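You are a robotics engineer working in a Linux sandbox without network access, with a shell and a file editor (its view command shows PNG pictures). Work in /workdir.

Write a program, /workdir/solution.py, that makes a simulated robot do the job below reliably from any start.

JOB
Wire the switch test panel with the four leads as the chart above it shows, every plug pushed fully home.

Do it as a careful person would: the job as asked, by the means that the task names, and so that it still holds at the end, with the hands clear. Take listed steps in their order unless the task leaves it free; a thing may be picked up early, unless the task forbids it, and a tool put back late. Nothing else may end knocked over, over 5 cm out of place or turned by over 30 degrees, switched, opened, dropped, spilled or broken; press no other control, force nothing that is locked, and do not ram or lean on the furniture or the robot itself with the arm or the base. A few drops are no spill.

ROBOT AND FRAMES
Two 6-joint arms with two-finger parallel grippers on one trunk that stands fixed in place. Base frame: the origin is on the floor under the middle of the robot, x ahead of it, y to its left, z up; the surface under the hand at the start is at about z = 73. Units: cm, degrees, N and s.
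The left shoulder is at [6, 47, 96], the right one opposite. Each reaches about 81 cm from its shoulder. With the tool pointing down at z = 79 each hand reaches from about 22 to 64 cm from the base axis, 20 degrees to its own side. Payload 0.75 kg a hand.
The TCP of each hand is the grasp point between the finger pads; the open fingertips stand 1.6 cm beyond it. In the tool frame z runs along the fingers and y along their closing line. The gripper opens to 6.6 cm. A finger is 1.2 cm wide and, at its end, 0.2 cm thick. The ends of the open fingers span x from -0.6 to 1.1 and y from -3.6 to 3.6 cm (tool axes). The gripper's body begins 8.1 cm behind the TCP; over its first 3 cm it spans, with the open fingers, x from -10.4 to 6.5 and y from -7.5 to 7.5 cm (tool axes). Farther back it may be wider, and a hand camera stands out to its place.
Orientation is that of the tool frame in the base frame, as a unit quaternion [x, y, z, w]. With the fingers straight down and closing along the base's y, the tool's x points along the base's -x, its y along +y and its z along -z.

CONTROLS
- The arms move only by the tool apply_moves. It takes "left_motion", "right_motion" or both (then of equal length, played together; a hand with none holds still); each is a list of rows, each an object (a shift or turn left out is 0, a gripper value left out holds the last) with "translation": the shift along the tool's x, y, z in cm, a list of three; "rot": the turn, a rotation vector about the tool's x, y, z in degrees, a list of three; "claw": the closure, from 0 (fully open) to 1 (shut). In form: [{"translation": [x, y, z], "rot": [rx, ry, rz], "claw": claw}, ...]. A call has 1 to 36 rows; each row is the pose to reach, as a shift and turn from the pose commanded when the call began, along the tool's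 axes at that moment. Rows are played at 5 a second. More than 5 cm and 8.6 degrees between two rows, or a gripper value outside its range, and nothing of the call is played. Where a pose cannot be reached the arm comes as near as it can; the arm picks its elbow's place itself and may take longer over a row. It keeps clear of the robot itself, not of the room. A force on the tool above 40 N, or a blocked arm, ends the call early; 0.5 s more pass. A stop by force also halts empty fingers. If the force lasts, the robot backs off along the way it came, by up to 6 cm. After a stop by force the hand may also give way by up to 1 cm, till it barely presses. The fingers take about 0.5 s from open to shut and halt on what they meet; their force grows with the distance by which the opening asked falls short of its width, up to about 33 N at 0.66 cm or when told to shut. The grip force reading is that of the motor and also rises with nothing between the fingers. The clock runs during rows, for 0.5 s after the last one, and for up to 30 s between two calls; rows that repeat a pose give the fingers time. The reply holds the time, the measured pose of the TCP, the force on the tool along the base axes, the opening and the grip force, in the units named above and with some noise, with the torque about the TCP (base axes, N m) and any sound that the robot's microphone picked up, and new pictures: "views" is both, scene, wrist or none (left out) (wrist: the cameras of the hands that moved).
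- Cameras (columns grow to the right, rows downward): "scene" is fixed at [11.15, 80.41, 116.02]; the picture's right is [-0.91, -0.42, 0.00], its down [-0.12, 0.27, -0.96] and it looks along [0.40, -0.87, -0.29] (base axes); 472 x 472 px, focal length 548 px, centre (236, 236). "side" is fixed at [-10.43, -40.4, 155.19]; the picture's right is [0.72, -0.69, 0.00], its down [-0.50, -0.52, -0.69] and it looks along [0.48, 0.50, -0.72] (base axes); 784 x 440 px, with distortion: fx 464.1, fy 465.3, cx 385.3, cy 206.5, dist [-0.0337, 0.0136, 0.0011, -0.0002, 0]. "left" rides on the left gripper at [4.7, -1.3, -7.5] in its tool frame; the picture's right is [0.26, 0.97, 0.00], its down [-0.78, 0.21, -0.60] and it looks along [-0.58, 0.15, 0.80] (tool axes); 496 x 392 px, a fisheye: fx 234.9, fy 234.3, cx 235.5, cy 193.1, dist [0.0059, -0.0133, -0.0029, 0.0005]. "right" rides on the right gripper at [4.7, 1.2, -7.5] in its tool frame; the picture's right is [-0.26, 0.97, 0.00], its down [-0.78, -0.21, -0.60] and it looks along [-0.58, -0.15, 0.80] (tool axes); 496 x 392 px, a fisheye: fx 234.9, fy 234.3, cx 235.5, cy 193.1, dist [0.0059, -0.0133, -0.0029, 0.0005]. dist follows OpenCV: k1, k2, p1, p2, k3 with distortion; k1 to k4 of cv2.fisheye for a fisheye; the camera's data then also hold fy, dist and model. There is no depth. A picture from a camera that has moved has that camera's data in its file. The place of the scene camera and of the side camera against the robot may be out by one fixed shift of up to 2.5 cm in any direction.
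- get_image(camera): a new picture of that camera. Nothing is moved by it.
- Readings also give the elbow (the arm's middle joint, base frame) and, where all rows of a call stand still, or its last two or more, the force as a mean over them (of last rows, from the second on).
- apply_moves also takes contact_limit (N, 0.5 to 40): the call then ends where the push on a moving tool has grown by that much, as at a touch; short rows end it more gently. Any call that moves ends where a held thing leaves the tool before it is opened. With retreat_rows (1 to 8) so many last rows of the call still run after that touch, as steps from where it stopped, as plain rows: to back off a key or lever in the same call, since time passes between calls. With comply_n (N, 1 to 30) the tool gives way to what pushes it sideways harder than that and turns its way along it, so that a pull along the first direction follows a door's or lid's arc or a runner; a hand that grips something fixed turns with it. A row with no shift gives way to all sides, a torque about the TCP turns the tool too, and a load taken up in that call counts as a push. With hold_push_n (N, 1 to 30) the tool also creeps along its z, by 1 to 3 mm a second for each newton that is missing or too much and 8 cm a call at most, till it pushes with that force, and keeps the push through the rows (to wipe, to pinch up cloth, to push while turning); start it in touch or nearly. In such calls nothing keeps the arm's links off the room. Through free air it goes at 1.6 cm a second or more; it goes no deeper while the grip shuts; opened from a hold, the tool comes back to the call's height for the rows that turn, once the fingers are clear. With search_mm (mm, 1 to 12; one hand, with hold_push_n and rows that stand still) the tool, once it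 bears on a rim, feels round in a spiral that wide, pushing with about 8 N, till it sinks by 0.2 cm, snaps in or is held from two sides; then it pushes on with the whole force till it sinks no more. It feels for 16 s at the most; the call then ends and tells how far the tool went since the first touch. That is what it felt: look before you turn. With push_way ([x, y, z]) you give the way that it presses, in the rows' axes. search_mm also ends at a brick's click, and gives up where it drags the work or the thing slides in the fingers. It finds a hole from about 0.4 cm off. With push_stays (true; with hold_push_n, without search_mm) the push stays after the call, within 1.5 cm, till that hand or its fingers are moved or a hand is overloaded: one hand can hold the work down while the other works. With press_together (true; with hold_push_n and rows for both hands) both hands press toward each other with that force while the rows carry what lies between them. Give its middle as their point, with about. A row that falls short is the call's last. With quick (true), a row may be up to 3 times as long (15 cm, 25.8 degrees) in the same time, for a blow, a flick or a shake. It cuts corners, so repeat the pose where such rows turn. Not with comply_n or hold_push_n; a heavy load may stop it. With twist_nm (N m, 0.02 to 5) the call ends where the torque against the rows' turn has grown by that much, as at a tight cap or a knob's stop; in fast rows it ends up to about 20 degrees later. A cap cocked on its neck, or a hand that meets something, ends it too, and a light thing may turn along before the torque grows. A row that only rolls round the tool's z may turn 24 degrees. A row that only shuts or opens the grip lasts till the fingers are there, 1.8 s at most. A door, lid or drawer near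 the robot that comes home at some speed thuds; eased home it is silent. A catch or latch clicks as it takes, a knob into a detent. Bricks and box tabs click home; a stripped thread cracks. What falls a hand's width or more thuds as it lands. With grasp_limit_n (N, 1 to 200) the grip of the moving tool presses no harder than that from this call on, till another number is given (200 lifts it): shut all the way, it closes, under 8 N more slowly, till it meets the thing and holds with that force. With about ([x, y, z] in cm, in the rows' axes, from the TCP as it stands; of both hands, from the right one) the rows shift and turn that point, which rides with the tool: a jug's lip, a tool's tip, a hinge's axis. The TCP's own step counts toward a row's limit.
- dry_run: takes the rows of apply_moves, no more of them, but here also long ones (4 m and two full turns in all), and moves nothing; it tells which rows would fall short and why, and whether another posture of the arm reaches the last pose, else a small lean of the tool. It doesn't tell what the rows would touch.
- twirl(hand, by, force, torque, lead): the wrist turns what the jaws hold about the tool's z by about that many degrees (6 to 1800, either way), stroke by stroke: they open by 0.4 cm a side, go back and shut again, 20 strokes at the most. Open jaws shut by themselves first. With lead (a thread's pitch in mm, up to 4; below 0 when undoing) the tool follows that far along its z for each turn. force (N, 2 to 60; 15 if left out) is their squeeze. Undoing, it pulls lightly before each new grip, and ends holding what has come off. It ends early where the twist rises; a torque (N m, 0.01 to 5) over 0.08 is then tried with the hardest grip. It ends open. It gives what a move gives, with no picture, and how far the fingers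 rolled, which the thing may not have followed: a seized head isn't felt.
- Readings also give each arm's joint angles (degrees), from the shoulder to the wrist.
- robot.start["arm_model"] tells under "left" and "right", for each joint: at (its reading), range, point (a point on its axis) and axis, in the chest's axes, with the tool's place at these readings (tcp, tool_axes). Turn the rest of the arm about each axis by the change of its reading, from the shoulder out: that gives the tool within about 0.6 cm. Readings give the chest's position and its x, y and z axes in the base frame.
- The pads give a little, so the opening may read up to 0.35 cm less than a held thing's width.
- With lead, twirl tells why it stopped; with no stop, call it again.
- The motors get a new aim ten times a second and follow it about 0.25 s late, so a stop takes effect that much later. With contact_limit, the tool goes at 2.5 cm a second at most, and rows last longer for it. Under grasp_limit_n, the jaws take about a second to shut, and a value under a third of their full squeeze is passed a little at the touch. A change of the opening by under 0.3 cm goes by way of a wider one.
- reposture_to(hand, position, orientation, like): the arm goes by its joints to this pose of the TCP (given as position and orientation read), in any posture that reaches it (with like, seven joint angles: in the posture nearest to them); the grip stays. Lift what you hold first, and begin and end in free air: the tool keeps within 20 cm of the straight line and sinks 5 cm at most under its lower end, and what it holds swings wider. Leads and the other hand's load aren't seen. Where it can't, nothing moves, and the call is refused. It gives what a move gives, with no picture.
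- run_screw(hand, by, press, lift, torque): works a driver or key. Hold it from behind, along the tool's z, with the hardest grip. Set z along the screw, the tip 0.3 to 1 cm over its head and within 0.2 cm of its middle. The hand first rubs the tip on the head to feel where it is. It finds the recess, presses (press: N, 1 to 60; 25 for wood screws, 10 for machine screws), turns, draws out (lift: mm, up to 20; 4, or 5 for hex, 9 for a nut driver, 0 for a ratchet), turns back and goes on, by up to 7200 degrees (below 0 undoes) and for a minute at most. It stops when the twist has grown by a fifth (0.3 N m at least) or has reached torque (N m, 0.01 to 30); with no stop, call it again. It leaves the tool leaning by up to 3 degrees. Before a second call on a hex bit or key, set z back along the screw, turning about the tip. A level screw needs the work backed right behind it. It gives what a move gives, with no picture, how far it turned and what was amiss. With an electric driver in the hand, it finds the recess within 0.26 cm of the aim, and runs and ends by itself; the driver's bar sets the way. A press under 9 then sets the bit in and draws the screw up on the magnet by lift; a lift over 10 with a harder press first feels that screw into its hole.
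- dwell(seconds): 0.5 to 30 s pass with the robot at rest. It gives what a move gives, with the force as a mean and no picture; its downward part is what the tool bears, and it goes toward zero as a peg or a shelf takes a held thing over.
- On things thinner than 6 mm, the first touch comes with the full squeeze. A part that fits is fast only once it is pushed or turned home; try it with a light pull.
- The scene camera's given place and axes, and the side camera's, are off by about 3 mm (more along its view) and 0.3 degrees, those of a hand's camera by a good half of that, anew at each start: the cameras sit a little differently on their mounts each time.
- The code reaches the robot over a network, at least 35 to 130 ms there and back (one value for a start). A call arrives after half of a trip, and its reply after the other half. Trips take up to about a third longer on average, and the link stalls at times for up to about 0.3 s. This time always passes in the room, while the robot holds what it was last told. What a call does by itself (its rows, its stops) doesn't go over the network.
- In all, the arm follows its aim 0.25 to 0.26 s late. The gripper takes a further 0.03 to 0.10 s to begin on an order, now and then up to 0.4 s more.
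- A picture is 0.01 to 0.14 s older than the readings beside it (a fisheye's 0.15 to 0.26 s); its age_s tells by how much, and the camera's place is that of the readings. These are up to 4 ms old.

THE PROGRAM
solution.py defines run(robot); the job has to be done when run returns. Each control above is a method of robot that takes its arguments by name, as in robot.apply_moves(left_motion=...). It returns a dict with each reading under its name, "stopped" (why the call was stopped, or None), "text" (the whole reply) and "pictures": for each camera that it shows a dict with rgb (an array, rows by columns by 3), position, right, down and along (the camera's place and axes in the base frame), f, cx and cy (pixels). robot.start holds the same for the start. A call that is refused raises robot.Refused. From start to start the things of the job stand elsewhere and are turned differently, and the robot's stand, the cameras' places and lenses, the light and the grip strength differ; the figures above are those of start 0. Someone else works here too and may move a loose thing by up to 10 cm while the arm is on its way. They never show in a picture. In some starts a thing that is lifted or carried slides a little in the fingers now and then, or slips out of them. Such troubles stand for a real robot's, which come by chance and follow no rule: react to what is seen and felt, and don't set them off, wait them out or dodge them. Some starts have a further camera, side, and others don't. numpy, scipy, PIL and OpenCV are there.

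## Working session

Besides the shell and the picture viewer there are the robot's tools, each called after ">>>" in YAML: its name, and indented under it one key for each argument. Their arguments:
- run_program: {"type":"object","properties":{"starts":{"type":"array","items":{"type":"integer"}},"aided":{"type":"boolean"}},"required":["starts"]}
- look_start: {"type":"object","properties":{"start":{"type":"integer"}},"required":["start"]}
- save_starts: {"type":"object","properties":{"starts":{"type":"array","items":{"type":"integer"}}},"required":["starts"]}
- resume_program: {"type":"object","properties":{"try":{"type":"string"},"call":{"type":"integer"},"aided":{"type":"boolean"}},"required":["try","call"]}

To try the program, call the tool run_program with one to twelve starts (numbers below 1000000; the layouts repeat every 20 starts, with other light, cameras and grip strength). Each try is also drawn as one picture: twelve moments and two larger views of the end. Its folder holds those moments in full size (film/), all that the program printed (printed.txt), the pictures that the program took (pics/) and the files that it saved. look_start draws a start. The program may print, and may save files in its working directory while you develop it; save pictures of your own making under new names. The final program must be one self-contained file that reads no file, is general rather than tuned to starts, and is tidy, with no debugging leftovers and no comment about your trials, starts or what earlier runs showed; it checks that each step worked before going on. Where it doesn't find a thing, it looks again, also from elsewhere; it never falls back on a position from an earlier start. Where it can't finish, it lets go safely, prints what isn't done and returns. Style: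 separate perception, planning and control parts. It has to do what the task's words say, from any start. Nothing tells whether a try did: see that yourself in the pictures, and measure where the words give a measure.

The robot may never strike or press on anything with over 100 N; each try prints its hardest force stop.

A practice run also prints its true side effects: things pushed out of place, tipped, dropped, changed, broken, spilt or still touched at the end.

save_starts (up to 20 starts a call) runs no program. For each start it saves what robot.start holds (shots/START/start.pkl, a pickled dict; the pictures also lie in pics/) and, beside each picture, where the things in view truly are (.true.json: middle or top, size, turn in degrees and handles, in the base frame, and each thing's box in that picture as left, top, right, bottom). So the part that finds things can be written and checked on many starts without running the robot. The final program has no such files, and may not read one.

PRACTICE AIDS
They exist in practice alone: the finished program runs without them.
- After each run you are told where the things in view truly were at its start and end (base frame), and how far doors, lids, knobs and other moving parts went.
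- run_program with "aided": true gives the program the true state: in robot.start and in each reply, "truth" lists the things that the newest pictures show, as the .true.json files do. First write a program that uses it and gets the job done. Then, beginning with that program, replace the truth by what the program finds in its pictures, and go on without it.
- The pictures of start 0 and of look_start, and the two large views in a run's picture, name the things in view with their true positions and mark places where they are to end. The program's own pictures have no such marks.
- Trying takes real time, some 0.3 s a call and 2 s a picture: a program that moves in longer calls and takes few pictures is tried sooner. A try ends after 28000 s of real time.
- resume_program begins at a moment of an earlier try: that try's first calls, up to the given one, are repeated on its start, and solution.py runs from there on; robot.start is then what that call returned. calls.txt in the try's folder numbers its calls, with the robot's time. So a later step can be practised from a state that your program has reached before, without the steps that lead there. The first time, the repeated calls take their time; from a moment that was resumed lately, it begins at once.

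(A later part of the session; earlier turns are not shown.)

View /workdir/tmp/m_scene.png

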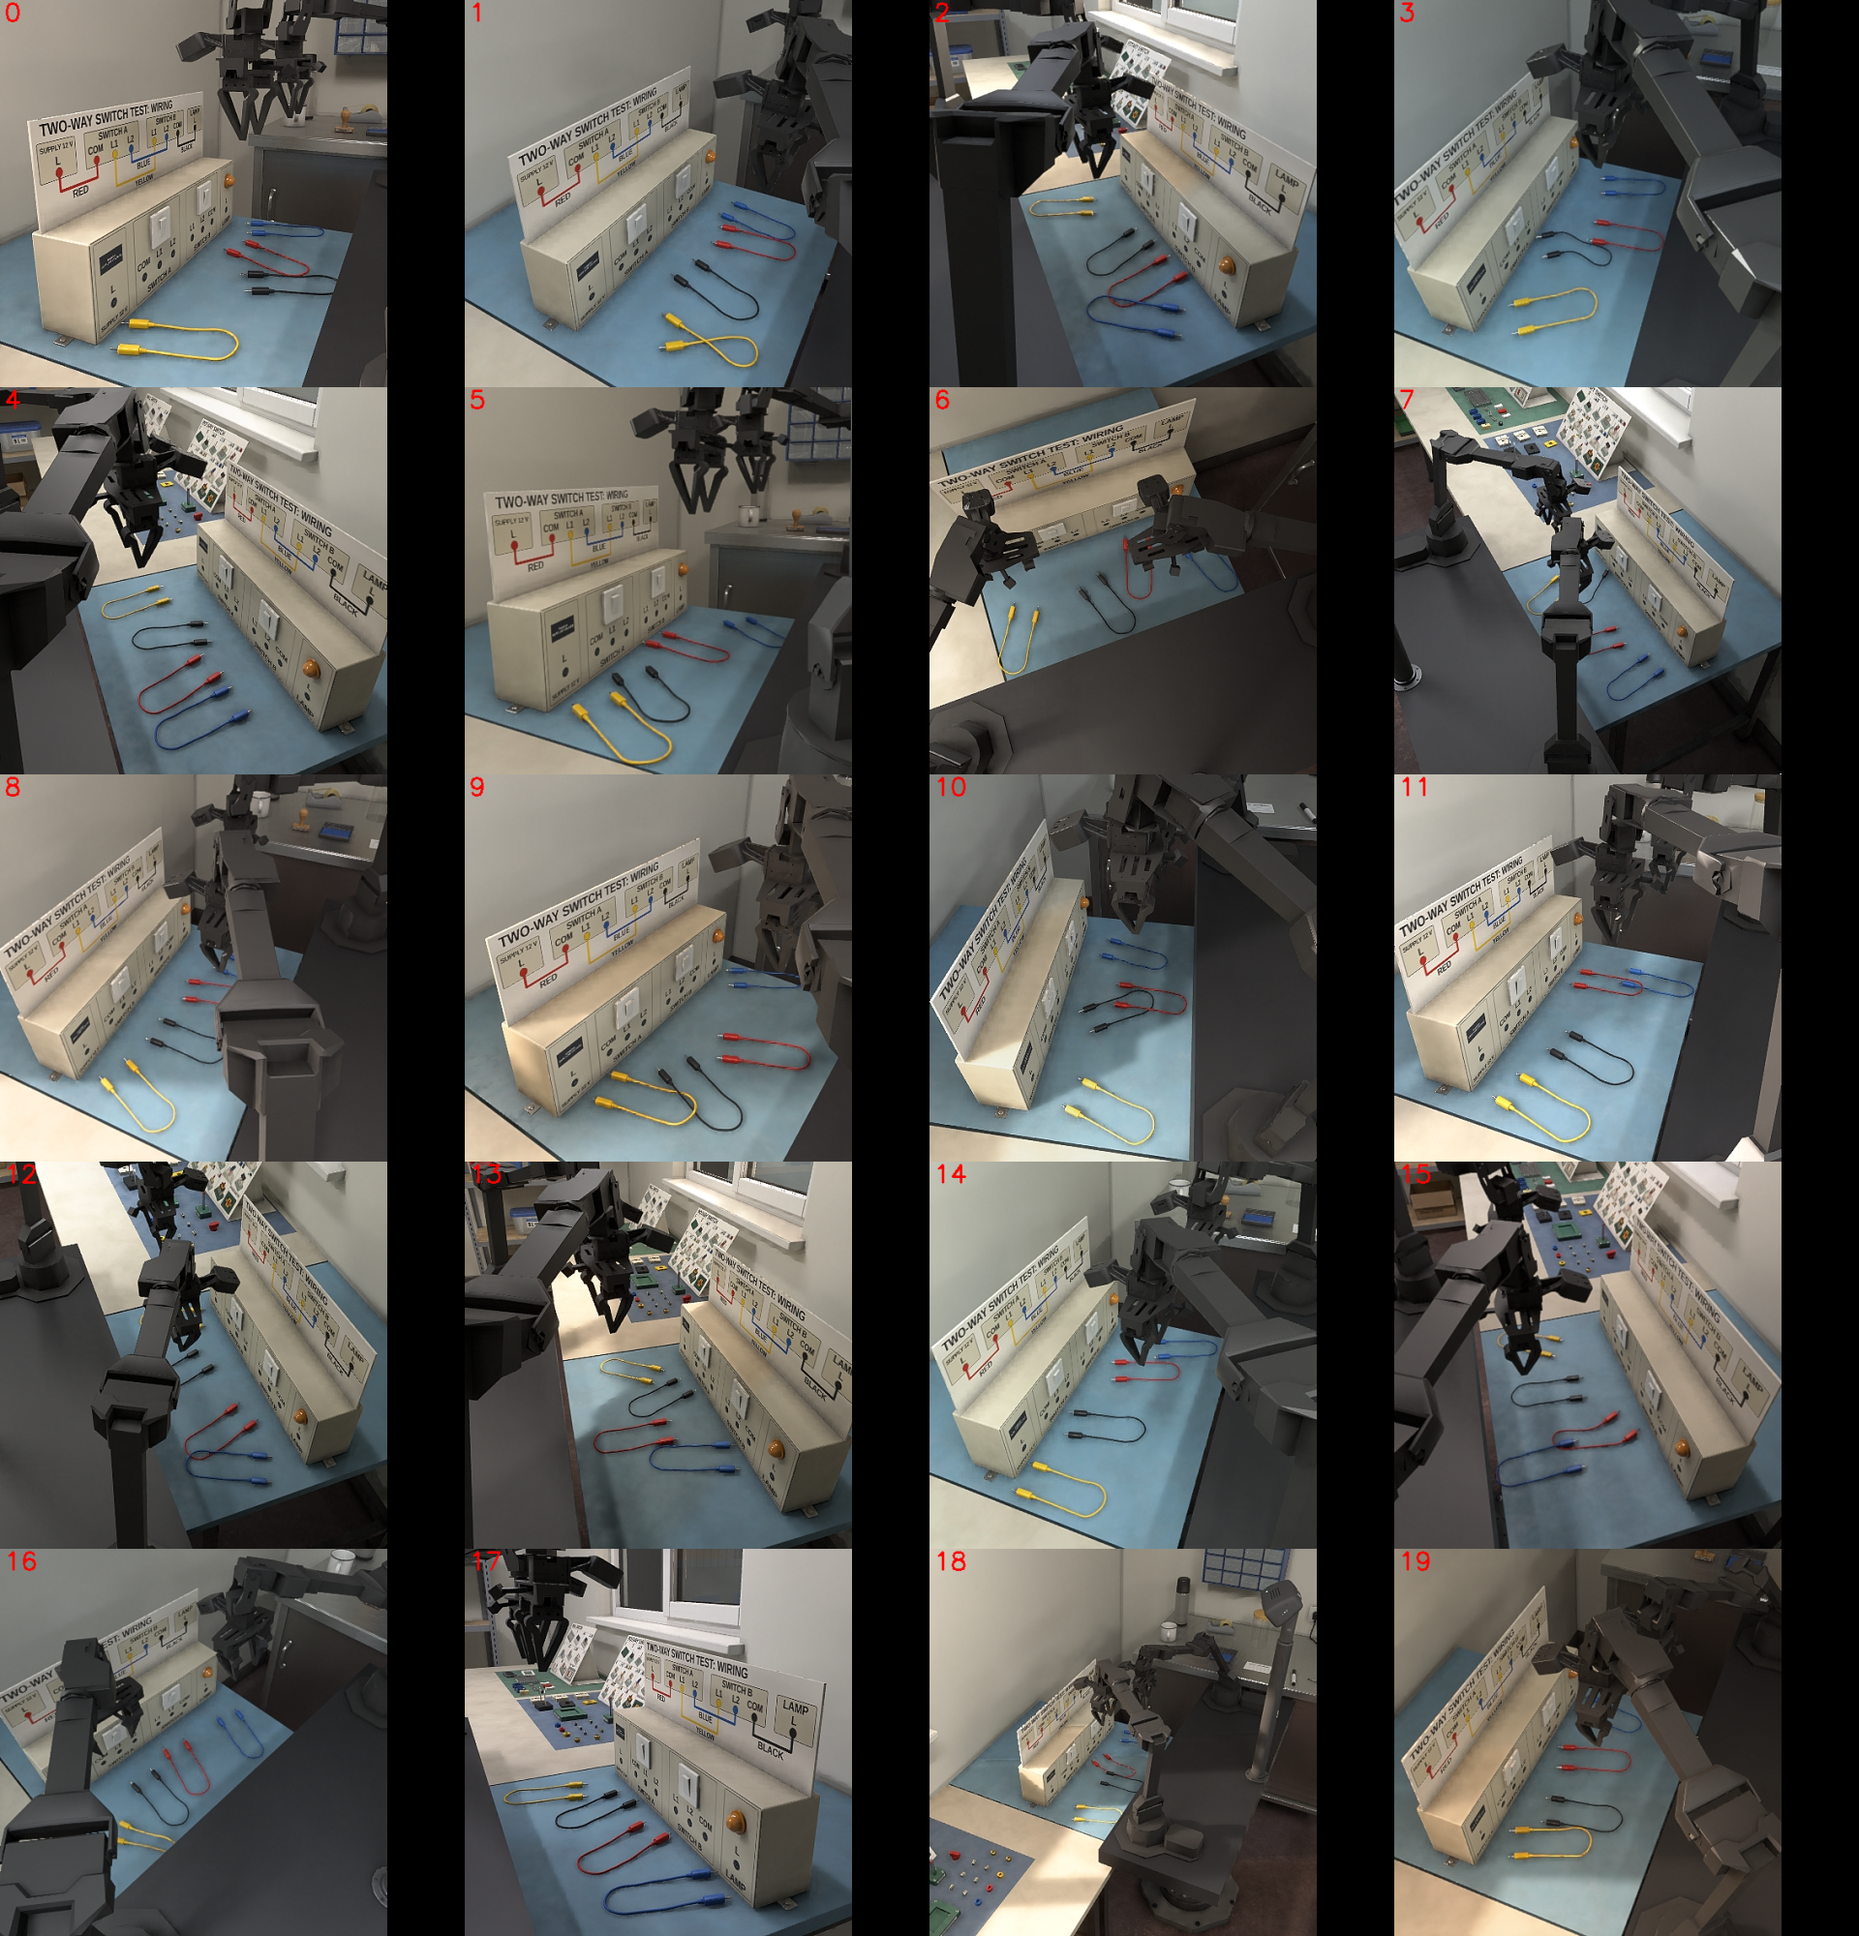

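View /workdir/tmp/m_side.png

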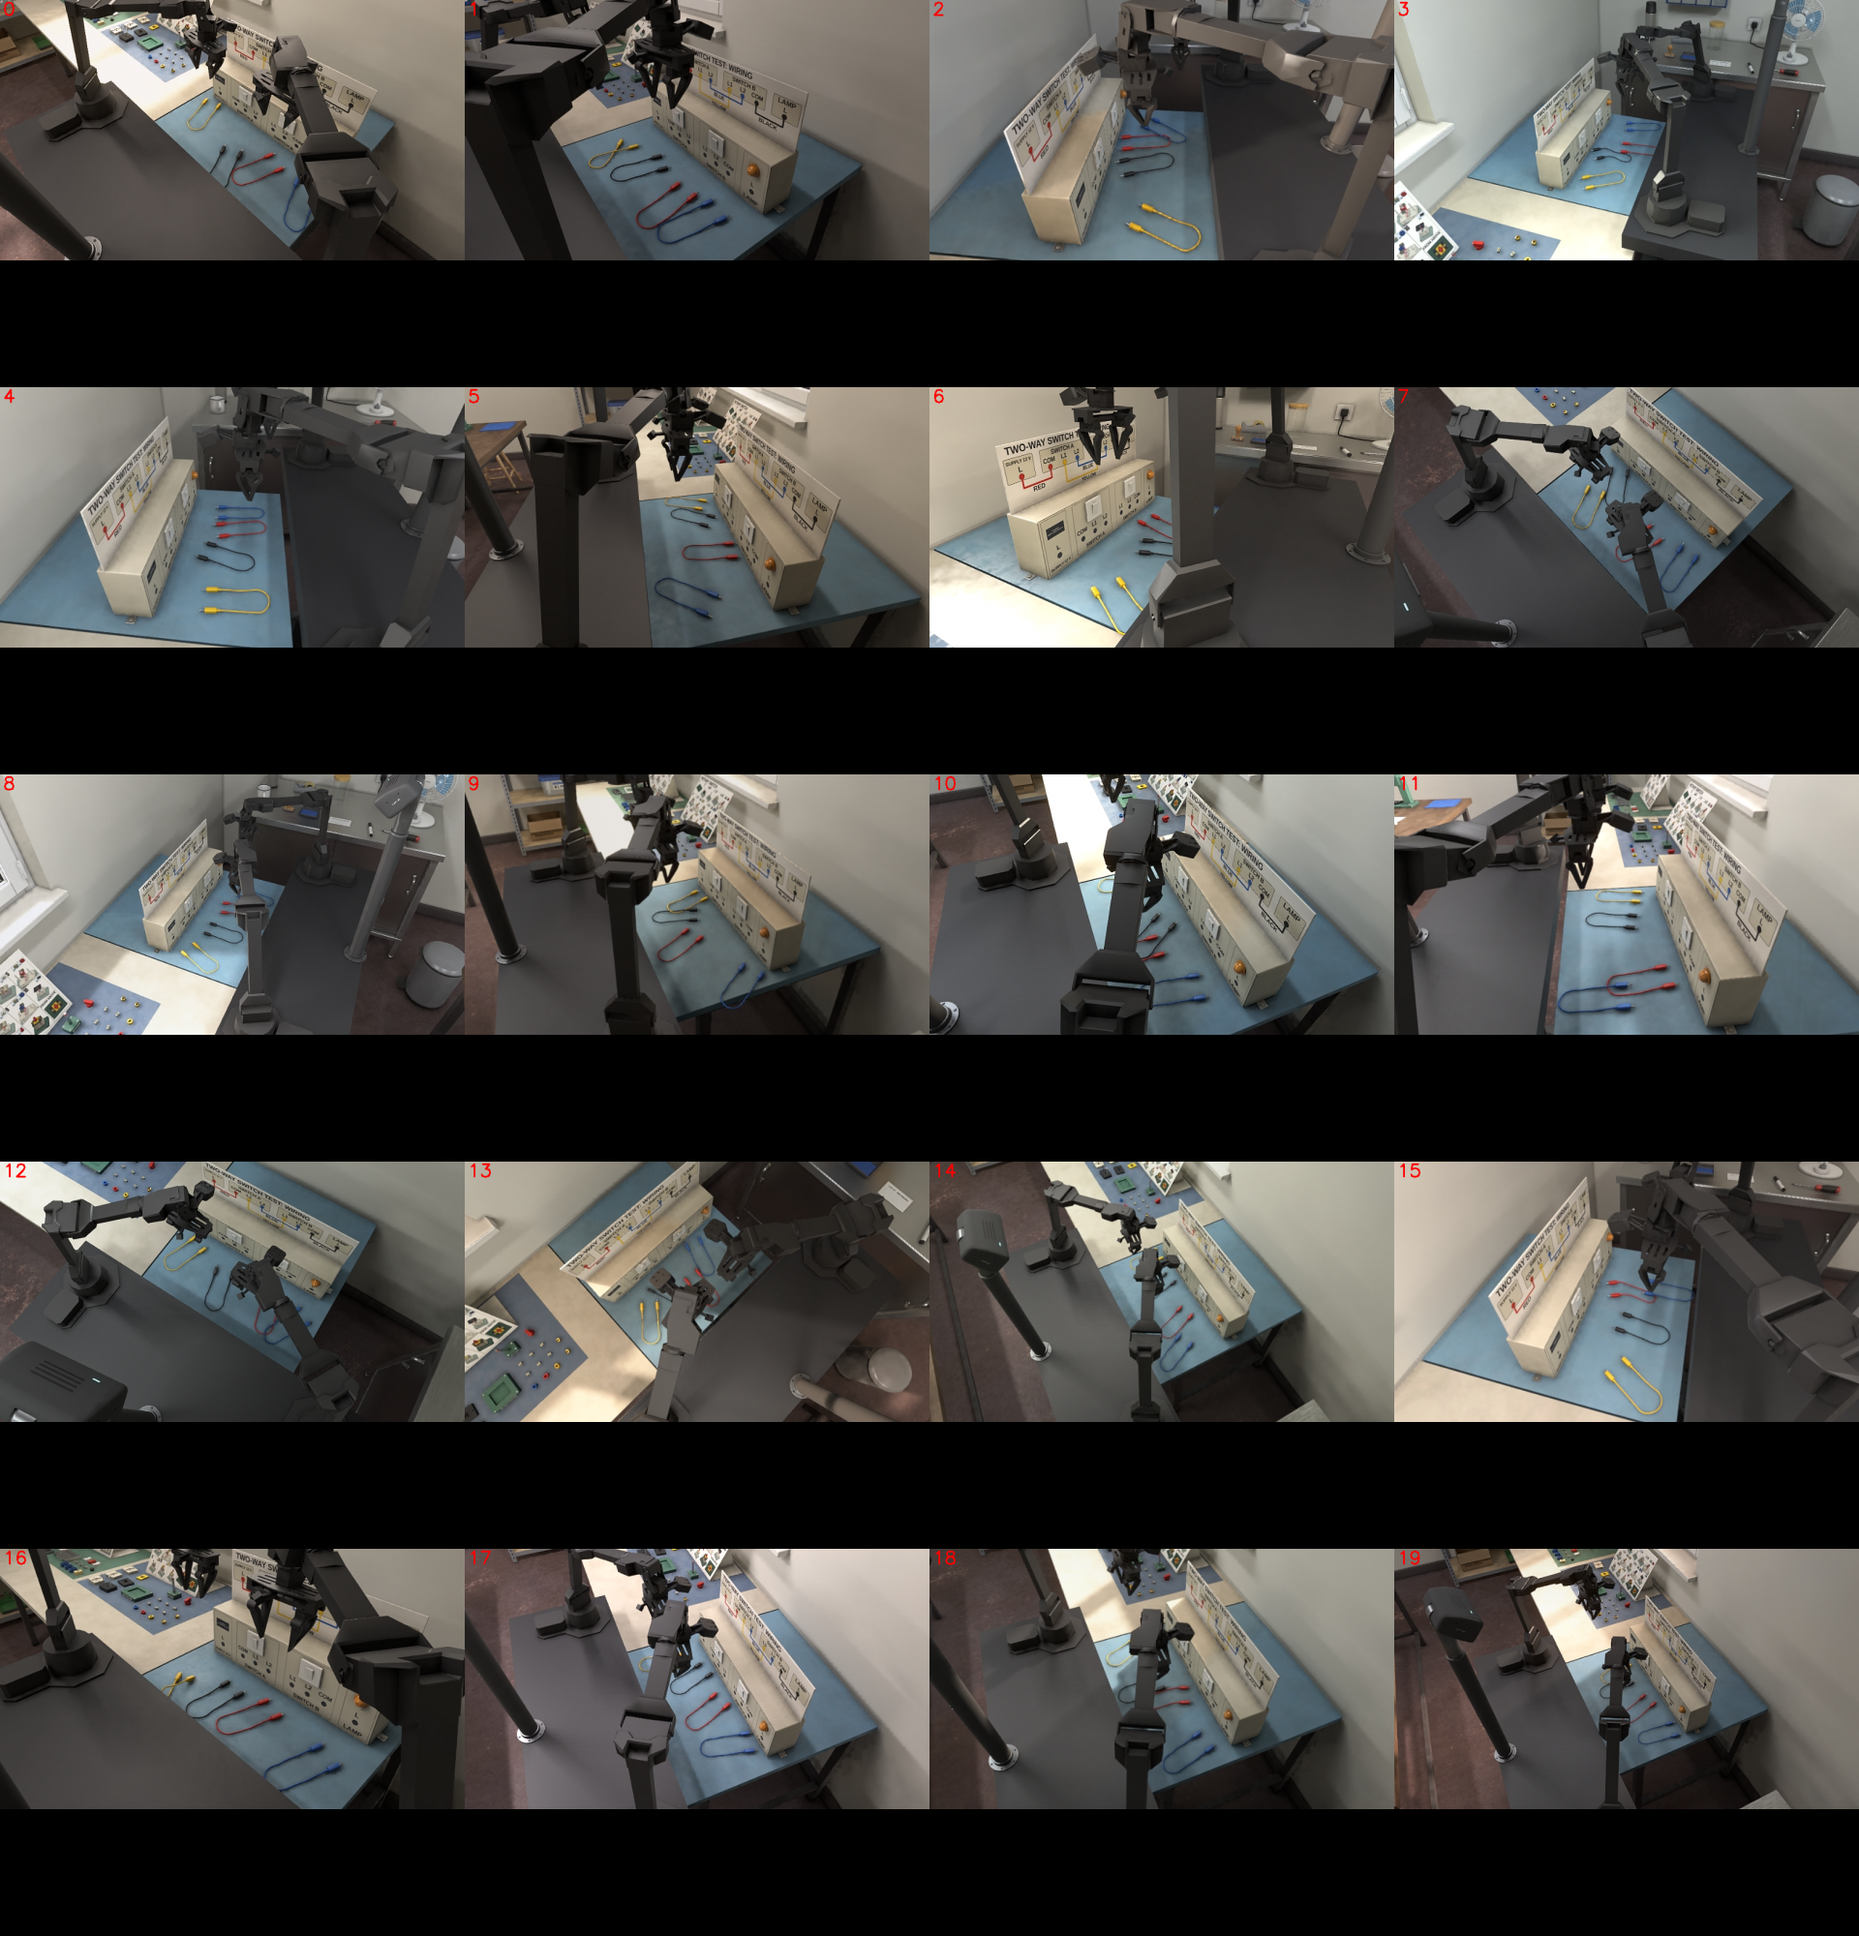

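View /workdir/tmp/m_left.png

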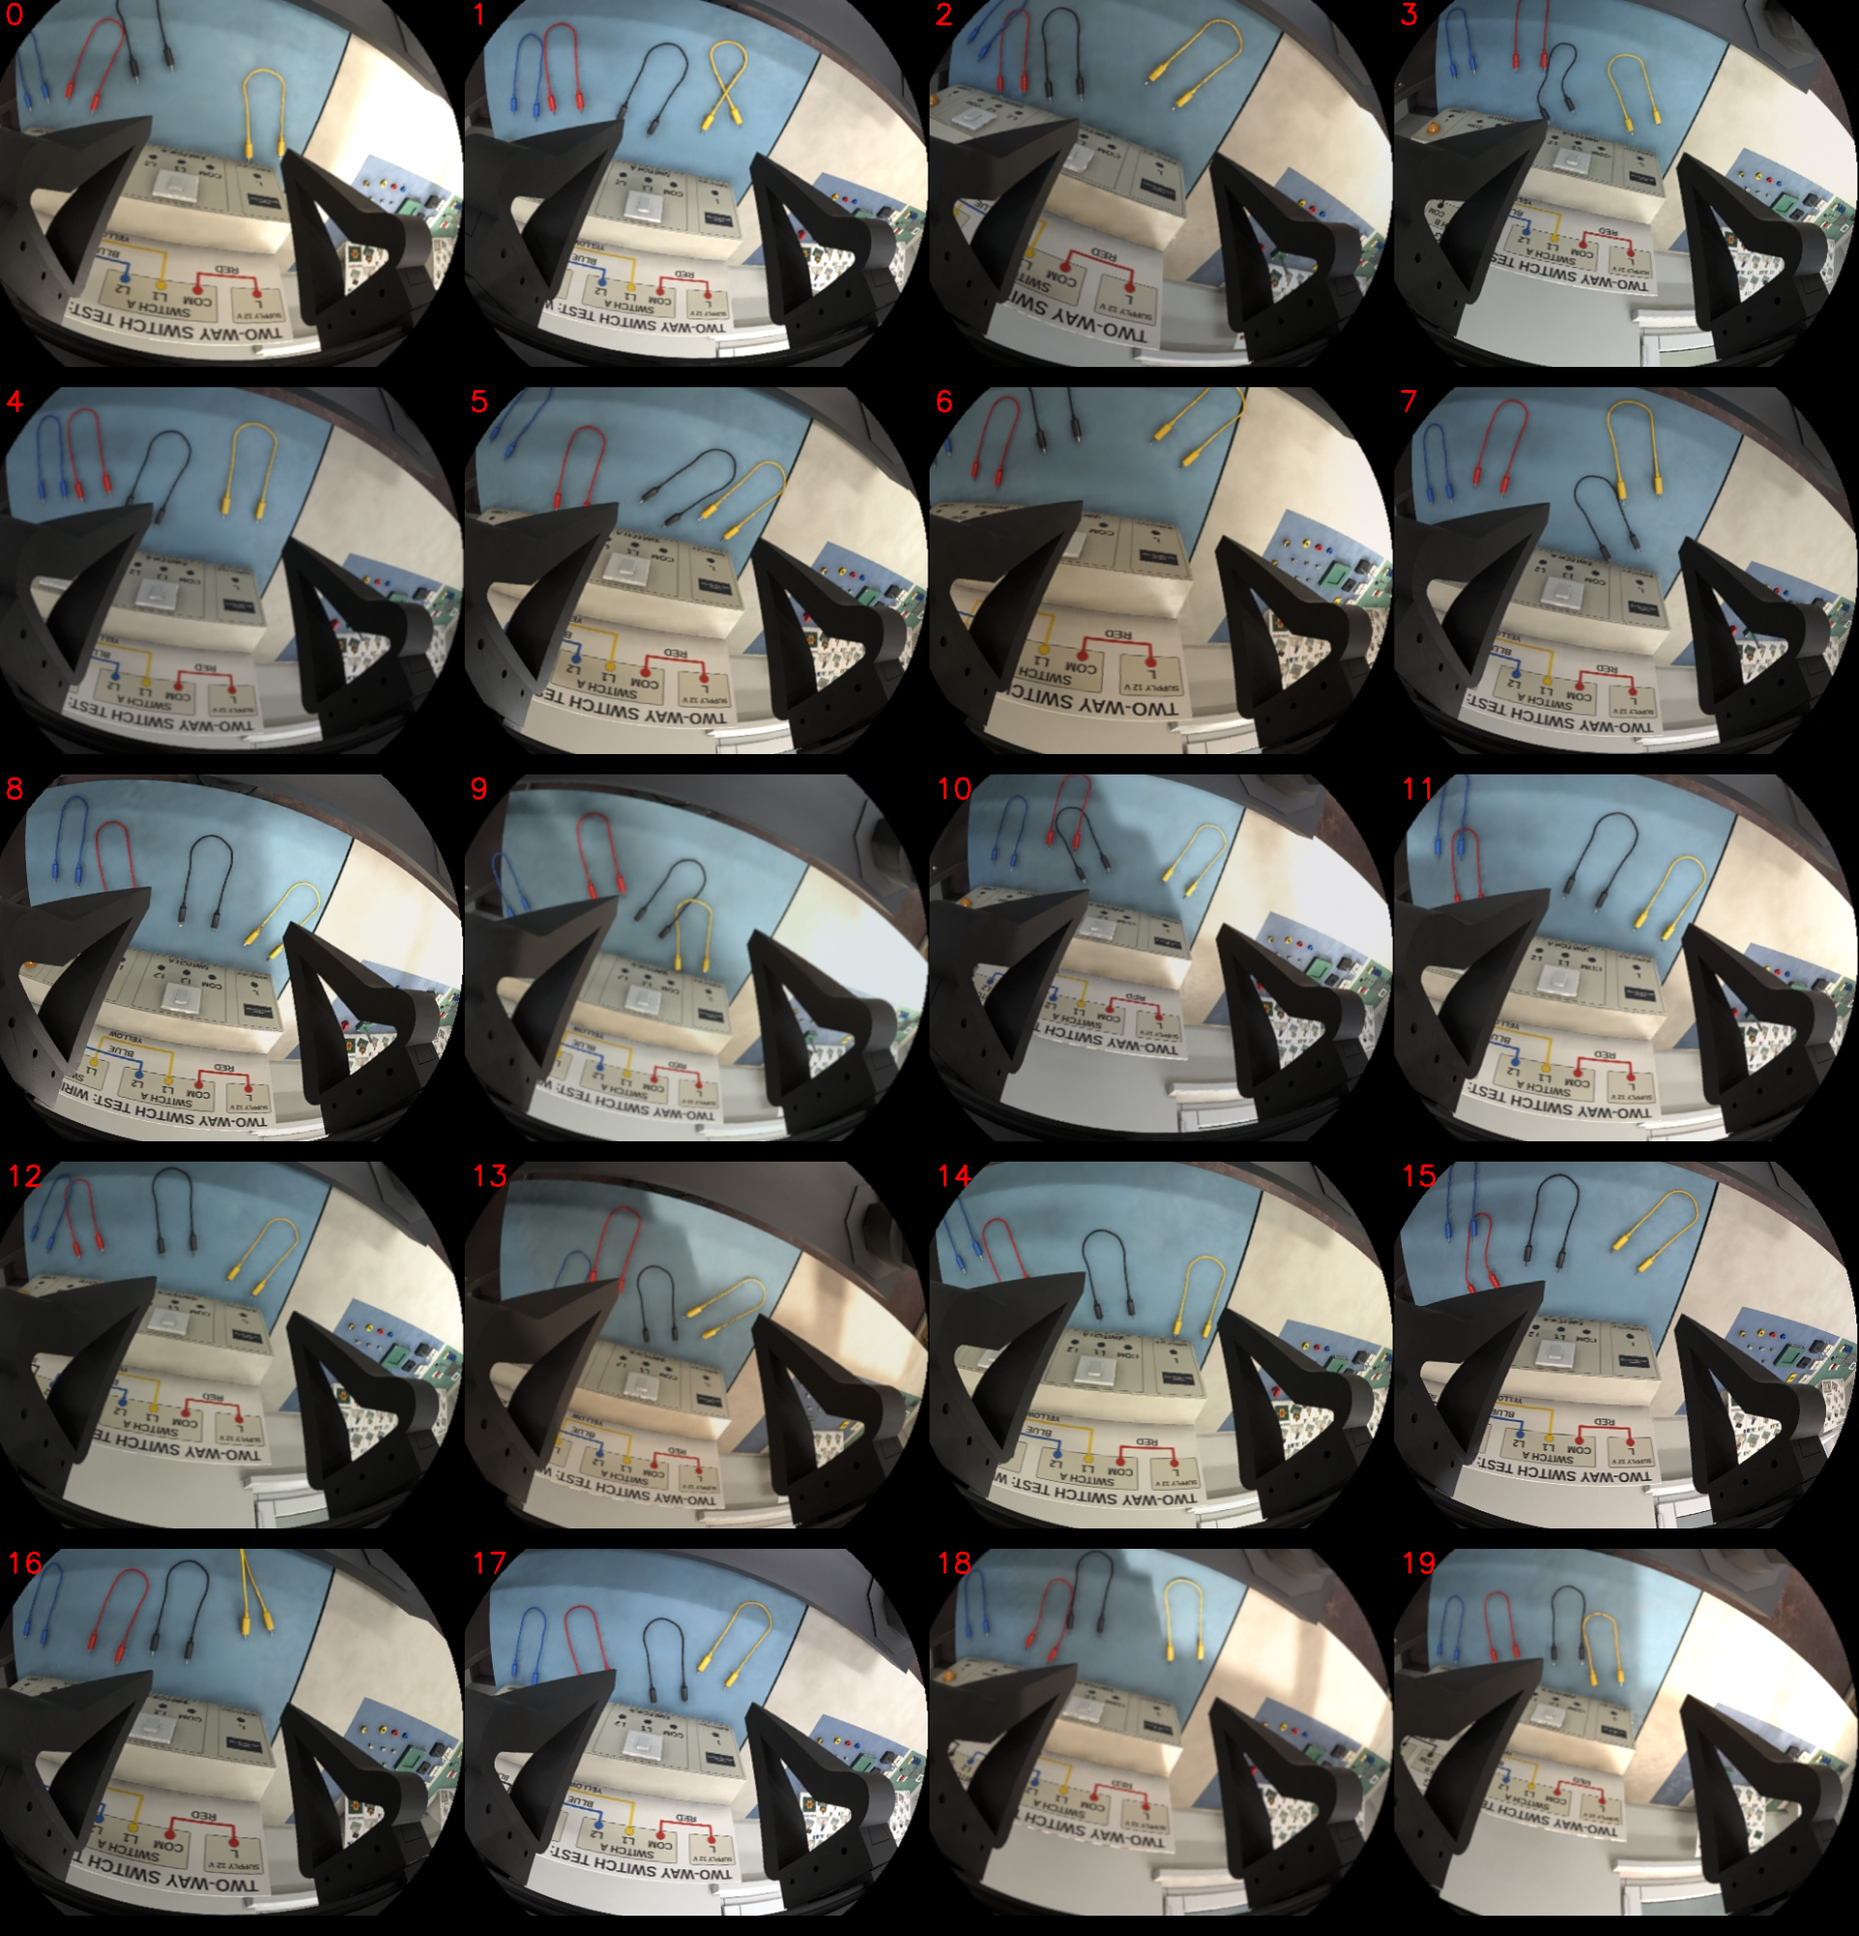

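```bash
cd /workdir; cat > tmp/tr.py <<'E'
import json,glob,pickle
names=set()
for s in range(20):
    T={}
    for f in glob.glob(f'shots/{s}/pics/*.true.json'):
        for t in json.load(open(f))['things']:
            names.add(t['name'])
            T[(t['name'],tuple(t['centre']))]=t
    d=pickle.load(open(f'shots/{s}/start.pkl','rb'))
    print(s,d['left_position'],d['right_position'],d['left_orientation'])
    print('   ',' | '.join(f"{k[0][:3]} {k[1][0]},{k[1][1]},{k[1][2]} y{t['yaw']:.0f}"+(f" t{t['tilt']}" if t['tilt']!=90 else '') for k,t in sorted(T.items()) if 'plug' in k[0]))
print(names)
E
python3 tmp/tr.py
```

```text
0 [32.54, 14.07, 105.44] [32.53, -14.06, 105.49] [0.001, 1.0, 0.005, -0.004]
    bla 32.1,6.1,73.6 y-65 | bla 35.0,0.1,73.6 y-68 | blu 40.9,-21.3,73.6 y-69 | blu 43.3,-27.7,73.6 y-69 | red 40.3,-14.3,73.6 y-109 | red 42.5,-7.8,73.6 y-109 | yel 44.8,31.3,73.6 y-71 | yel 47.0,24.9,73.6 y-71
1 [28.77, 3.85, 105.42] [33.47, -25.13, 110.05] [0.001, 1.0, 0.006, -0.003]
    bla 43.1,-6.0,73.6 y-104 | bla 44.9,0.6,73.6 y-104 | blu 44.8,-32.7,73.6 y-97 | blu 45.6,-26.0,73.6 y-97 | red 42.1,-14.9,73.6 y-79 | red 43.4,-21.6,73.6 y-79 | yel 38.1,15.8,73.7 y133 t93 | yel 41.0,10.7,73.6 y80
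2 [35.96, 21.36, 105.5] [27.6, -9.03, 105.45] [0.001, 1.0, 0.004, -0.004]
    bla 42.7,7.5,73.6 y-67 | bla 45.3,1.2,73.6 y-67 | blu 37.0,-24.0,73.6 y-126 | blu 40.8,-18.8,73.7 y-124 t89 | red 45.6,-5.0,73.6 y-77 | red 47.1,-11.6,73.6 y-77 | yel 35.3,19.9,73.6 y-111 | yel 37.8,26.2,73.6 y-112
3 [28.67, 20.8, 113.87] [28.33, -6.23, 107.81] [0.001, 1.0, 0.004, -0.003]
    bla 43.2,12.9,73.6 y-53 | bla 47.2,7.5,73.6 y-53 | blu 36.9,-13.7,73.6 y-70 | blu 39.2,-20.1,73.6 y-70 | red 34.1,5.1,73.6 y-80 | red 35.3,-1.6,73.6 y-80 | yel 40.4,33.1,73.6 y-55 | yel 44.3,27.6,73.6 y-55
4 [31.37, 16.46, 105.51] [27.23, -9.88, 109.67] [0.001, 1.0, 0.005, -0.004]
    bla 44.1,2.9,73.6 y-106 | bla 45.9,9.5,73.6 y-106 | blu 42.2,-12.4,73.6 y-83 | blu 43.1,-19.2,73.6 y-83 | red 40.5,-1.8,73.6 y-73 | red 42.4,-8.3,73.6 y-73 | yel 40.5,28.4,73.6 y-85 | yel 41.1,21.7,73.6 y-85
5 [31.23, 16.75, 105.5] [27.86, -8.09, 107.85] [0.0, 1.0, 0.004, -0.004]
    bla 41.3,12.6,73.6 y-129 | bla 45.6,17.9,73.6 y-129 | blu 31.4,-24.9,73.6 y-130 | blu 35.7,-19.7,73.6 y-130 | red 46.1,-6.4,73.6 y-99 | red 47.1,0.3,73.6 y-99 | yel 41.8,24.2,73.6 y-119 | yel 45.2,30.2,73.6 y-119
6 [35.66, 21.86, 105.54] [27.71, -8.64, 105.49] [0.0, 1.0, 0.003, -0.004]
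    bla 34.1,10.1,73.6 y-70 | bla 36.4,3.7,73.6 y-70 | blu 35.5,-21.7,73.6 y-71 | blu 37.8,-28.1,73.6 y-71 | red 42.1,-12.7,73.6 y-107 | red 44.1,-6.2,73.6 y-107 | yel 32.7,24.5,73.6 y-121 | yel 36.2,30.3,73.6 y-121
7 [32.12, 14.91, 105.48] [27.67, -8.6, 105.41] [0.001, 1.0, 0.005, -0.005]
    bla 48.4,24.1,73.6 y-52 | bla 52.6,18.8,73.6 y-52 | blu 45.1,-18.6,73.6 y-78 | blu 46.5,-25.3,73.6 y-78 | red 40.8,-11.0,73.6 y-100 | red 42.0,-4.3,73.6 y-100 | yel 35.6,24.5,73.6 y-66 | yel 38.4,18.3,73.6 y-66
8 [28.84, 3.51, 105.31] [36.7, -26.65, 105.62] [0.001, 1.0, 0.007, -0.004]
    bla 44.1,-1.2,73.6 y-89 | bla 44.1,5.6,73.6 y-89 | blu 38.5,-31.6,73.6 y-95 | blu 39.1,-24.8,73.6 y-95 | red 42.5,-10.6,73.6 y-73 | red 44.4,-17.1,73.6 y-73 | yel 46.0,13.8,73.6 y-111 | yel 48.4,20.1,73.6 y-111
9 [26.47, 11.95, 108.72] [26.15, -12.49, 107.98] [0.001, 1.0, 0.005, -0.003]
    bla 42.5,6.6,73.6 y-111 | bla 45.1,12.9,73.7 y-111 t89 | blu 47.4,-23.1,73.6 y-56 | blu 51.2,-28.8,73.6 y-56 | red 37.0,1.4,73.6 y-63 | red 40.1,-4.7,73.6 y-63 | yel 50.5,24.8,73.6 y-74 | yel 52.3,18.2,73.6 y-73
10 [30.72, 28.49, 116.33] [29.06, 0.19, 105.55] [0.0, 1.0, 0.004, -0.004]
    bla 39.3,19.9,73.6 y-55 | bla 43.1,14.3,73.6 y-55 | blu 40.5,-11.6,73.6 y-101 | blu 41.8,-4.9,73.6 y-101 | red 35.2,5.3,73.6 y-91 | red 35.3,12.2,73.7 y-91 t88 | yel 39.0,34.5,73.6 y-109 | yel 41.2,40.9,73.6 y-109
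11 [31.39, 16.52, 105.59] [27.72, -8.55, 105.46] [0.001, 1.0, 0.004, -0.003]
    bla 42.0,10.3,73.6 y-105 | bla 43.7,16.9,73.6 y-105 | blu 36.4,-20.4,73.6 y-91 | blu 36.5,-13.6,73.7 y-91 | red 48.5,-8.5,73.6 y-84 | red 49.2,-15.2,73.6 y-84 | yel 46.2,25.5,73.6 y-103 | yel 47.8,32.2,73.6 y-103
12 [31.13, 17.03, 111.11] [27.4, -9.43, 105.5] [0.001, 1.0, 0.004, -0.003]
    bla 38.0,13.3,73.6 y-74 | bla 39.9,6.8,73.6 y-74 | blu 38.3,-28.1,73.6 y-116 | blu 41.3,-22.3,73.7 y-116 | red 40.5,-7.5,73.6 y-70 | red 42.7,-13.7,73.6 y-70 | yel 42.7,22.9,73.6 y-110 | yel 45.0,29.3,73.6 y-110
13 [26.65, 11.44, 110.32] [28.03, -7.44, 109.09] [0.001, 1.0, 0.004, -0.003]
    bla 48.0,16.8,73.6 y-70 | bla 50.3,10.5,73.6 y-70 | blu 49.5,-15.7,73.6 y-107 | blu 51.5,-9.2,73.6 y-107 | red 39.6,-4.4,73.6 y-93 | red 39.9,2.1,73.6 y-93 | yel 41.0,19.0,73.6 y-130 | yel 45.4,24.3,73.6 y-130
14 [31.14, 16.89, 105.53] [27.88, -7.98, 109.2] [0.0, 1.0, 0.004, -0.003]
    bla 48.3,17.2,73.6 y-75 | bla 50.1,10.6,73.6 y-75 | blu 37.0,-17.3,73.6 y-64 | blu 40.0,-23.4,73.6 y-64 | red 45.1,-4.3,73.6 y-67 | red 47.7,-10.5,73.6 y-67 | yel 51.4,34.3,73.6 y-88 | yel 51.6,27.5,73.6 y-88
15 [30.58, 17.88, 107.61] [27.62, -8.79, 105.51] [0.001, 1.0, 0.004, -0.004]
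    bla 40.4,3.9,73.6 y-98 | bla 41.3,10.7,73.6 y-98 | blu 35.0,-14.9,73.6 y-90 | blu 35.0,-8.1,73.7 y-90 t89 | red 47.1,-3.9,73.6 y-66 | red 49.8,-10.2,73.7 y-67 | yel 36.3,21.4,73.6 y-123 | yel 40.0,27.1,73.6 y-123
16 [33.98, 24.44, 105.55] [28.42, -5.74, 107.45] [0.001, 1.0, 0.004, -0.004]
    bla 39.4,13.2,73.6 y-95 | bla 40.0,19.9,73.6 y-91 | blu 37.7,-20.8,73.6 y-108 | blu 39.8,-14.4,73.6 y-108 | red 40.6,-0.4,73.6 y-107 | red 42.6,6.1,73.6 y-107 | yel 31.4,32.7,73.7 y-59 | yel 33.2,28.9,74.0 y12 t71
17 [27.64, 8.89, 107.87] [26.06, -12.83, 110.0] [0.001, 1.0, 0.005, -0.003]
    bla 44.2,13.5,73.6 y-72 | bla 46.2,7.0,73.6 y-72 | blu 45.7,-29.0,73.6 y-104 | blu 47.3,-22.3,73.6 y-104 | red 43.6,-2.9,73.6 y-68 | red 46.2,-9.2,73.6 y-68 | yel 36.5,15.4,73.6 y-106 | yel 38.4,22.0,73.6 y-106
18 [30.69, 28.43, 113.36] [28.96, -1.52, 105.28] [0.001, 1.0, 0.003, -0.005]
    bla 36.2,20.1,73.6 y-85 | bla 36.8,13.3,73.6 y-85 | blu 40.9,-9.8,73.6 y-75 | blu 42.7,-16.4,73.6 y-75 | red 42.7,3.9,73.6 y-111 | red 45.2,10.2,73.6 y-111 | yel 35.5,42.6,73.6 y-69 | yel 38.0,36.3,73.6 y-69
19 [30.31, 28.93, 117.33] [29.0, -0.36, 105.31] [0.0, 1.0, 0.004, -0.003]
    bla 43.5,25.4,73.7 y-76 t89 | bla 45.3,18.7,73.6 y-77 | blu 50.4,-17.1,73.6 y-97 | blu 51.1,-10.4,73.6 y-97 | red 46.9,8.9,73.6 y-70 | red 49.3,2.5,73.6 y-70 | yel 46.5,36.1,73.6 y-65 | yel 49.3,30.0,73.6 y-65
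{'red test lead', 'black test lead', 'yellow test lead', 'blue test lead', 'red plug', 'yellow plug', 'black plug', 'blue plug'}
```

```bash
cd /workdir; python3 -c "
import cv2,pickle,numpy as np
def L(s,c): return pickle.load(open(f'shots/{s}/start.pkl','rb'))['pictures'][c]['rgb'][:,:,::-1]
a=cv2.resize(L(17,'scene')[90:470,60:472],None,fx=2.2,fy=2.2,interpolation=cv2.INTER_CUBIC)
b=cv2.resize(L(0,'scene')[90:470,20:432],None,fx=2.2,fy=2.2,interpolation=cv2.INTER_CUBIC)
cv2.imwrite('tmp/z.png',np.hstack([b,a]))"
```

```text
(no output)
```

View /workdir/tmp/z.png

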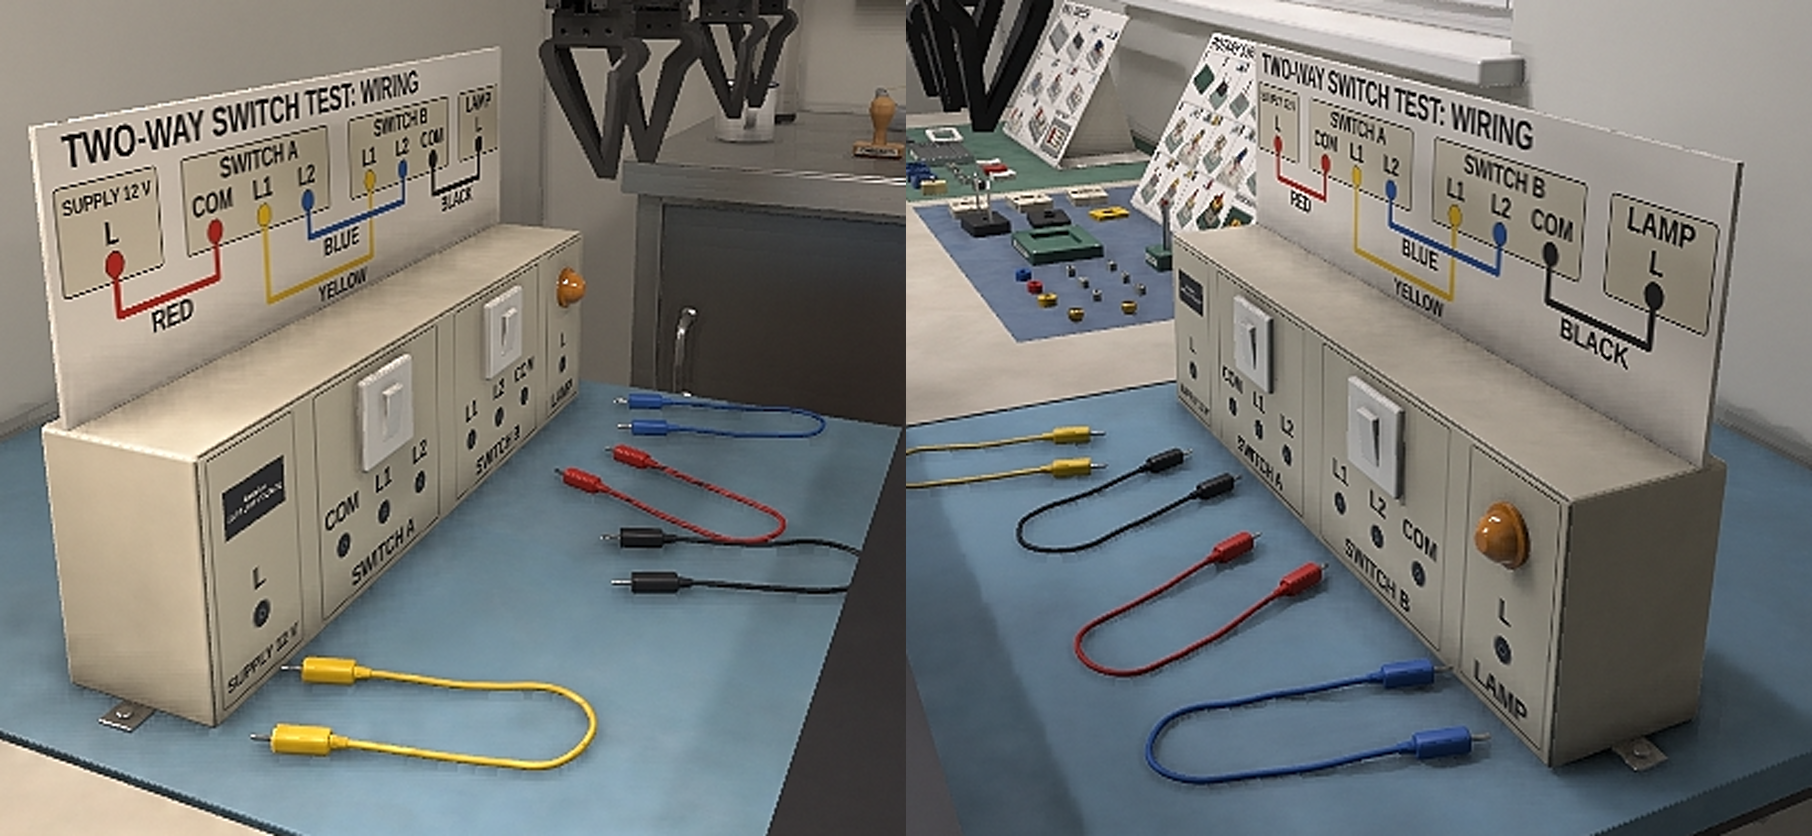

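```bash
cd /workdir; cat > tmp/g1.py <<'E'
import pickle,numpy as np
np.set_printoptions(precision=2,suppress=True)
def L(s,c): return pickle.load(open(f'shots/{s}/start.pkl','rb'))['pictures'][c]
def ray(p,u,v):
    d=p['along']+p['right']*(u-p['cx'])/p['f']+p['down']*(v-p['cy'])/p['f']; return d/np.linalg.norm(d)
for s,off,x0,bl,br,pts,pl,plt in [(0,20,0,(215,724),(578,395),[(262,613),(344,545),(384,511),(420,482),(472,439),(499,416),(524,396),(563,363),(197,461),(582,231),(358,371),(411,355),(364,472),(412,445)],(302,740),(44.8,31.3,73.6)),
   (17,60,906,(1178,403),(1550,766),[(1193,370),(1233,406),(1259,429),(1287,455),(1340,503),(1377,536),(1418,574),(1503,650),(1172,233),(1565,501)],(1443,743),(45.7,-29,73.6))]:
    p=L(s,'scene'); f=lambda q:ray(p,off+(q[0]-x0)/2.2,90+q[1]/2.2)
    o=p['position'].copy()
    d=f(pl); o+=np.array(plt)-(o+d*(73.6-o[2])/d[2]); print('shift',o-p['position'])
    g=lambda q:o+f(q)*(73-o[2])/f(q)[2]
    A,B=g(bl),g(br); u=(B-A)/np.linalg.norm(B-A); n=np.cross(u,[0,0,1]); print(A,B,np.linalg.norm(B-A),np.degrees(np.arctan2(u[0],-u[1])))
    for q in pts:
        d=f(q); P=o+d*((A-o)@n)/(d@n); print(P,(P-(A+B)/2)@u,P[2]-73)
E
python3 tmp/g1.py
```

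```text
shift [ 0.53 -0.47  0.  ]
[50.69 31.46 73.  ] [ 50.25 -28.95  73.  ] 60.417111686960105 -0.4164946946473786
[50.65 26.31 77.55] -25.053551065434657 4.551750337673852
[50.58 16.67 77.6 ] -15.416594751511166 4.59995751361194
[50.54 11.13 77.69] -9.87267813861139 4.691838628986602
[50.5   5.56 77.65] -4.302679931036857 4.653560776806302
[50.44 -3.68 77.69] 4.938326869908295 4.6887810551383495
[50.4  -9.15 77.77] 10.403639545539733 4.772230721298342
[ 50.36 -14.7   77.73] 15.950969889469269 4.730753576171551
[ 50.28 -24.44  77.85] 25.698684312295764 4.846547374471243
[50.69 31.35 89.59] -30.095382252496954 16.590551962317377
[ 50.25 -28.85  90.08] 30.108719527784718 17.08224185228312
[50.57 14.15 89.3 ] -12.893442761154335 16.30190817191496
[50.51  6.66 88.15] -5.404471280026644 15.147328781463699
[50.56 13.75 81.8 ] -12.500345786019391 8.80316656211761
[50.51  6.73 81.13] -5.479940528471978 8.132213876508402
shift [1.47 0.04 0.  ]
[50.16 26.5  73.  ] [ 50.55 -32.7   73.  ] 59.196509893791934 0.3711602938797852
[50.19 22.15 77.98] -25.250256287523467 4.980102733200454
[50.25 12.7  77.93] -15.794933414168547 4.927343978584872
[50.29  7.23 77.93] -10.325320772183984 4.933432602870411
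[50.32  1.85 77.83] -4.943962063423133 4.831816168823224
[50.38 -7.13 77.76] 4.03206318846906 4.760262667030389
[ 50.42 -12.61  77.76] 9.510711356975468 4.755553312278266
[ 50.45 -18.06  77.65] 14.962549974314923 4.647185815741366
[ 50.51 -27.66  77.64] 24.565561684371172 4.637087370339216
[50.16 26.61 90.14] -29.706959600806957 17.136555948208212
[ 50.54 -32.16  89.53] 29.06378382487073 16.53267275248072
```

```bash
cd /workdir; cat > solution.py <<'E'
import numpy as np, pickle
from scipy.spatial.transform import Rotation as Rot
np.set_printoptions(precision=2,suppress=True,linewidth=200)
LOG=[]
def toolR(yaw,pitch,roll=0):
    R0=np.diag([-1.,1,-1])
    return Rot.from_euler('ZXY',[yaw,roll,-pitch],degrees=True).as_matrix()@R0
class Arm:
    def __init__(s,robot,side):
        s.robot=robot; s.side=side; s.r=robot.start
        s.p,s.R=s.meas()
    def meas(s):
        return np.array(s.r[s.side+'_position']),Rot.from_quat(s.r[s.side+'_orientation']).as_matrix()
    def go(s,p,R=None,claw=None,step=3.,hold=1,tag='',**kw):
        p=np.array(p,float); R=s.R if R is None else R
        t=s.R.T@(p-s.p); rv=np.degrees(Rot.from_matrix(s.R.T@R).as_rotvec())
        n=int(max(1,np.ceil(np.linalg.norm(t)/step),np.ceil(np.linalg.norm(rv)/7)))
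        rows=[]
        for k in list(range(1,n+1))+[n]*hold:
            row={'translation':list(t*k/n),'rot':list(rv*k/n)}
            if claw is not None: row['claw']=claw
            rows.append(row)
        s.r=s.robot.apply_moves(**{s.side+'_motion':rows},**kw)
        s.p,s.R=p,R
        mp,mR=s.meas()
        print(tag,s.side,'cmd',p,'err',mp-p,np.degrees(Rot.from_matrix(mR@R.T).as_rotvec()),'F',s.r[s.side+'_wrist_force'],'w',s.r[s.side+'_width'],s.r['stopped'],s.r[s.side+'_joint angles'])
        LOG.append((tag,s.side,p,R,s.r))
        return s.r
    def pic(s,tag):
        r=s.robot.get_image(camera=s.side); LOG.append((tag,s.side,s.p,s.R,r)); return r
def run(robot):
    try:
        L=Arm(robot,'left'); Rr=Arm(robot,'right')
        for a,sg in((L,1),(Rr,-1)):
            home=(a.p.copy(),a.R.copy())
            r=a.go([34,sg*20,95],toolR(0,20),tag='v0',views='wrist'); print(r['text']); print(r.keys())
            r=a.pic('v0b'); print(r['text'])
            a.go([35,sg*20,88],toolR(0,45),tag='v1',views='wrist')
            a.go([36,sg*10,83],toolR(0,45),tag='v2',views='wrist')
            a.go([42,sg*10,80],toolR(0,45),tag='v3',views='both')
            a.go([42,sg*20,80],toolR(0,45),tag='v4',views='wrist')
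            a.go([42,sg*20,80],toolR(0,45),claw=0.8,hold=3,tag='v5',views='wrist')
            a.go([42,sg*20,80],toolR(0,45,-sg*30),claw=0,tag='v6',views='wrist')
            a.go([38,sg*5,88],toolR(-sg*20,45,0),claw=0,tag='v7',views='wrist')
            a.go([30,sg*30,100],toolR(0,0),tag='away')
        print(robot.dry_run(left_motion=[{'translation':[0,-70,0]}])['text'])
    finally:
        pickle.dump(LOG,open('log.pkl','wb'))
E
```

```text
(no output)
```

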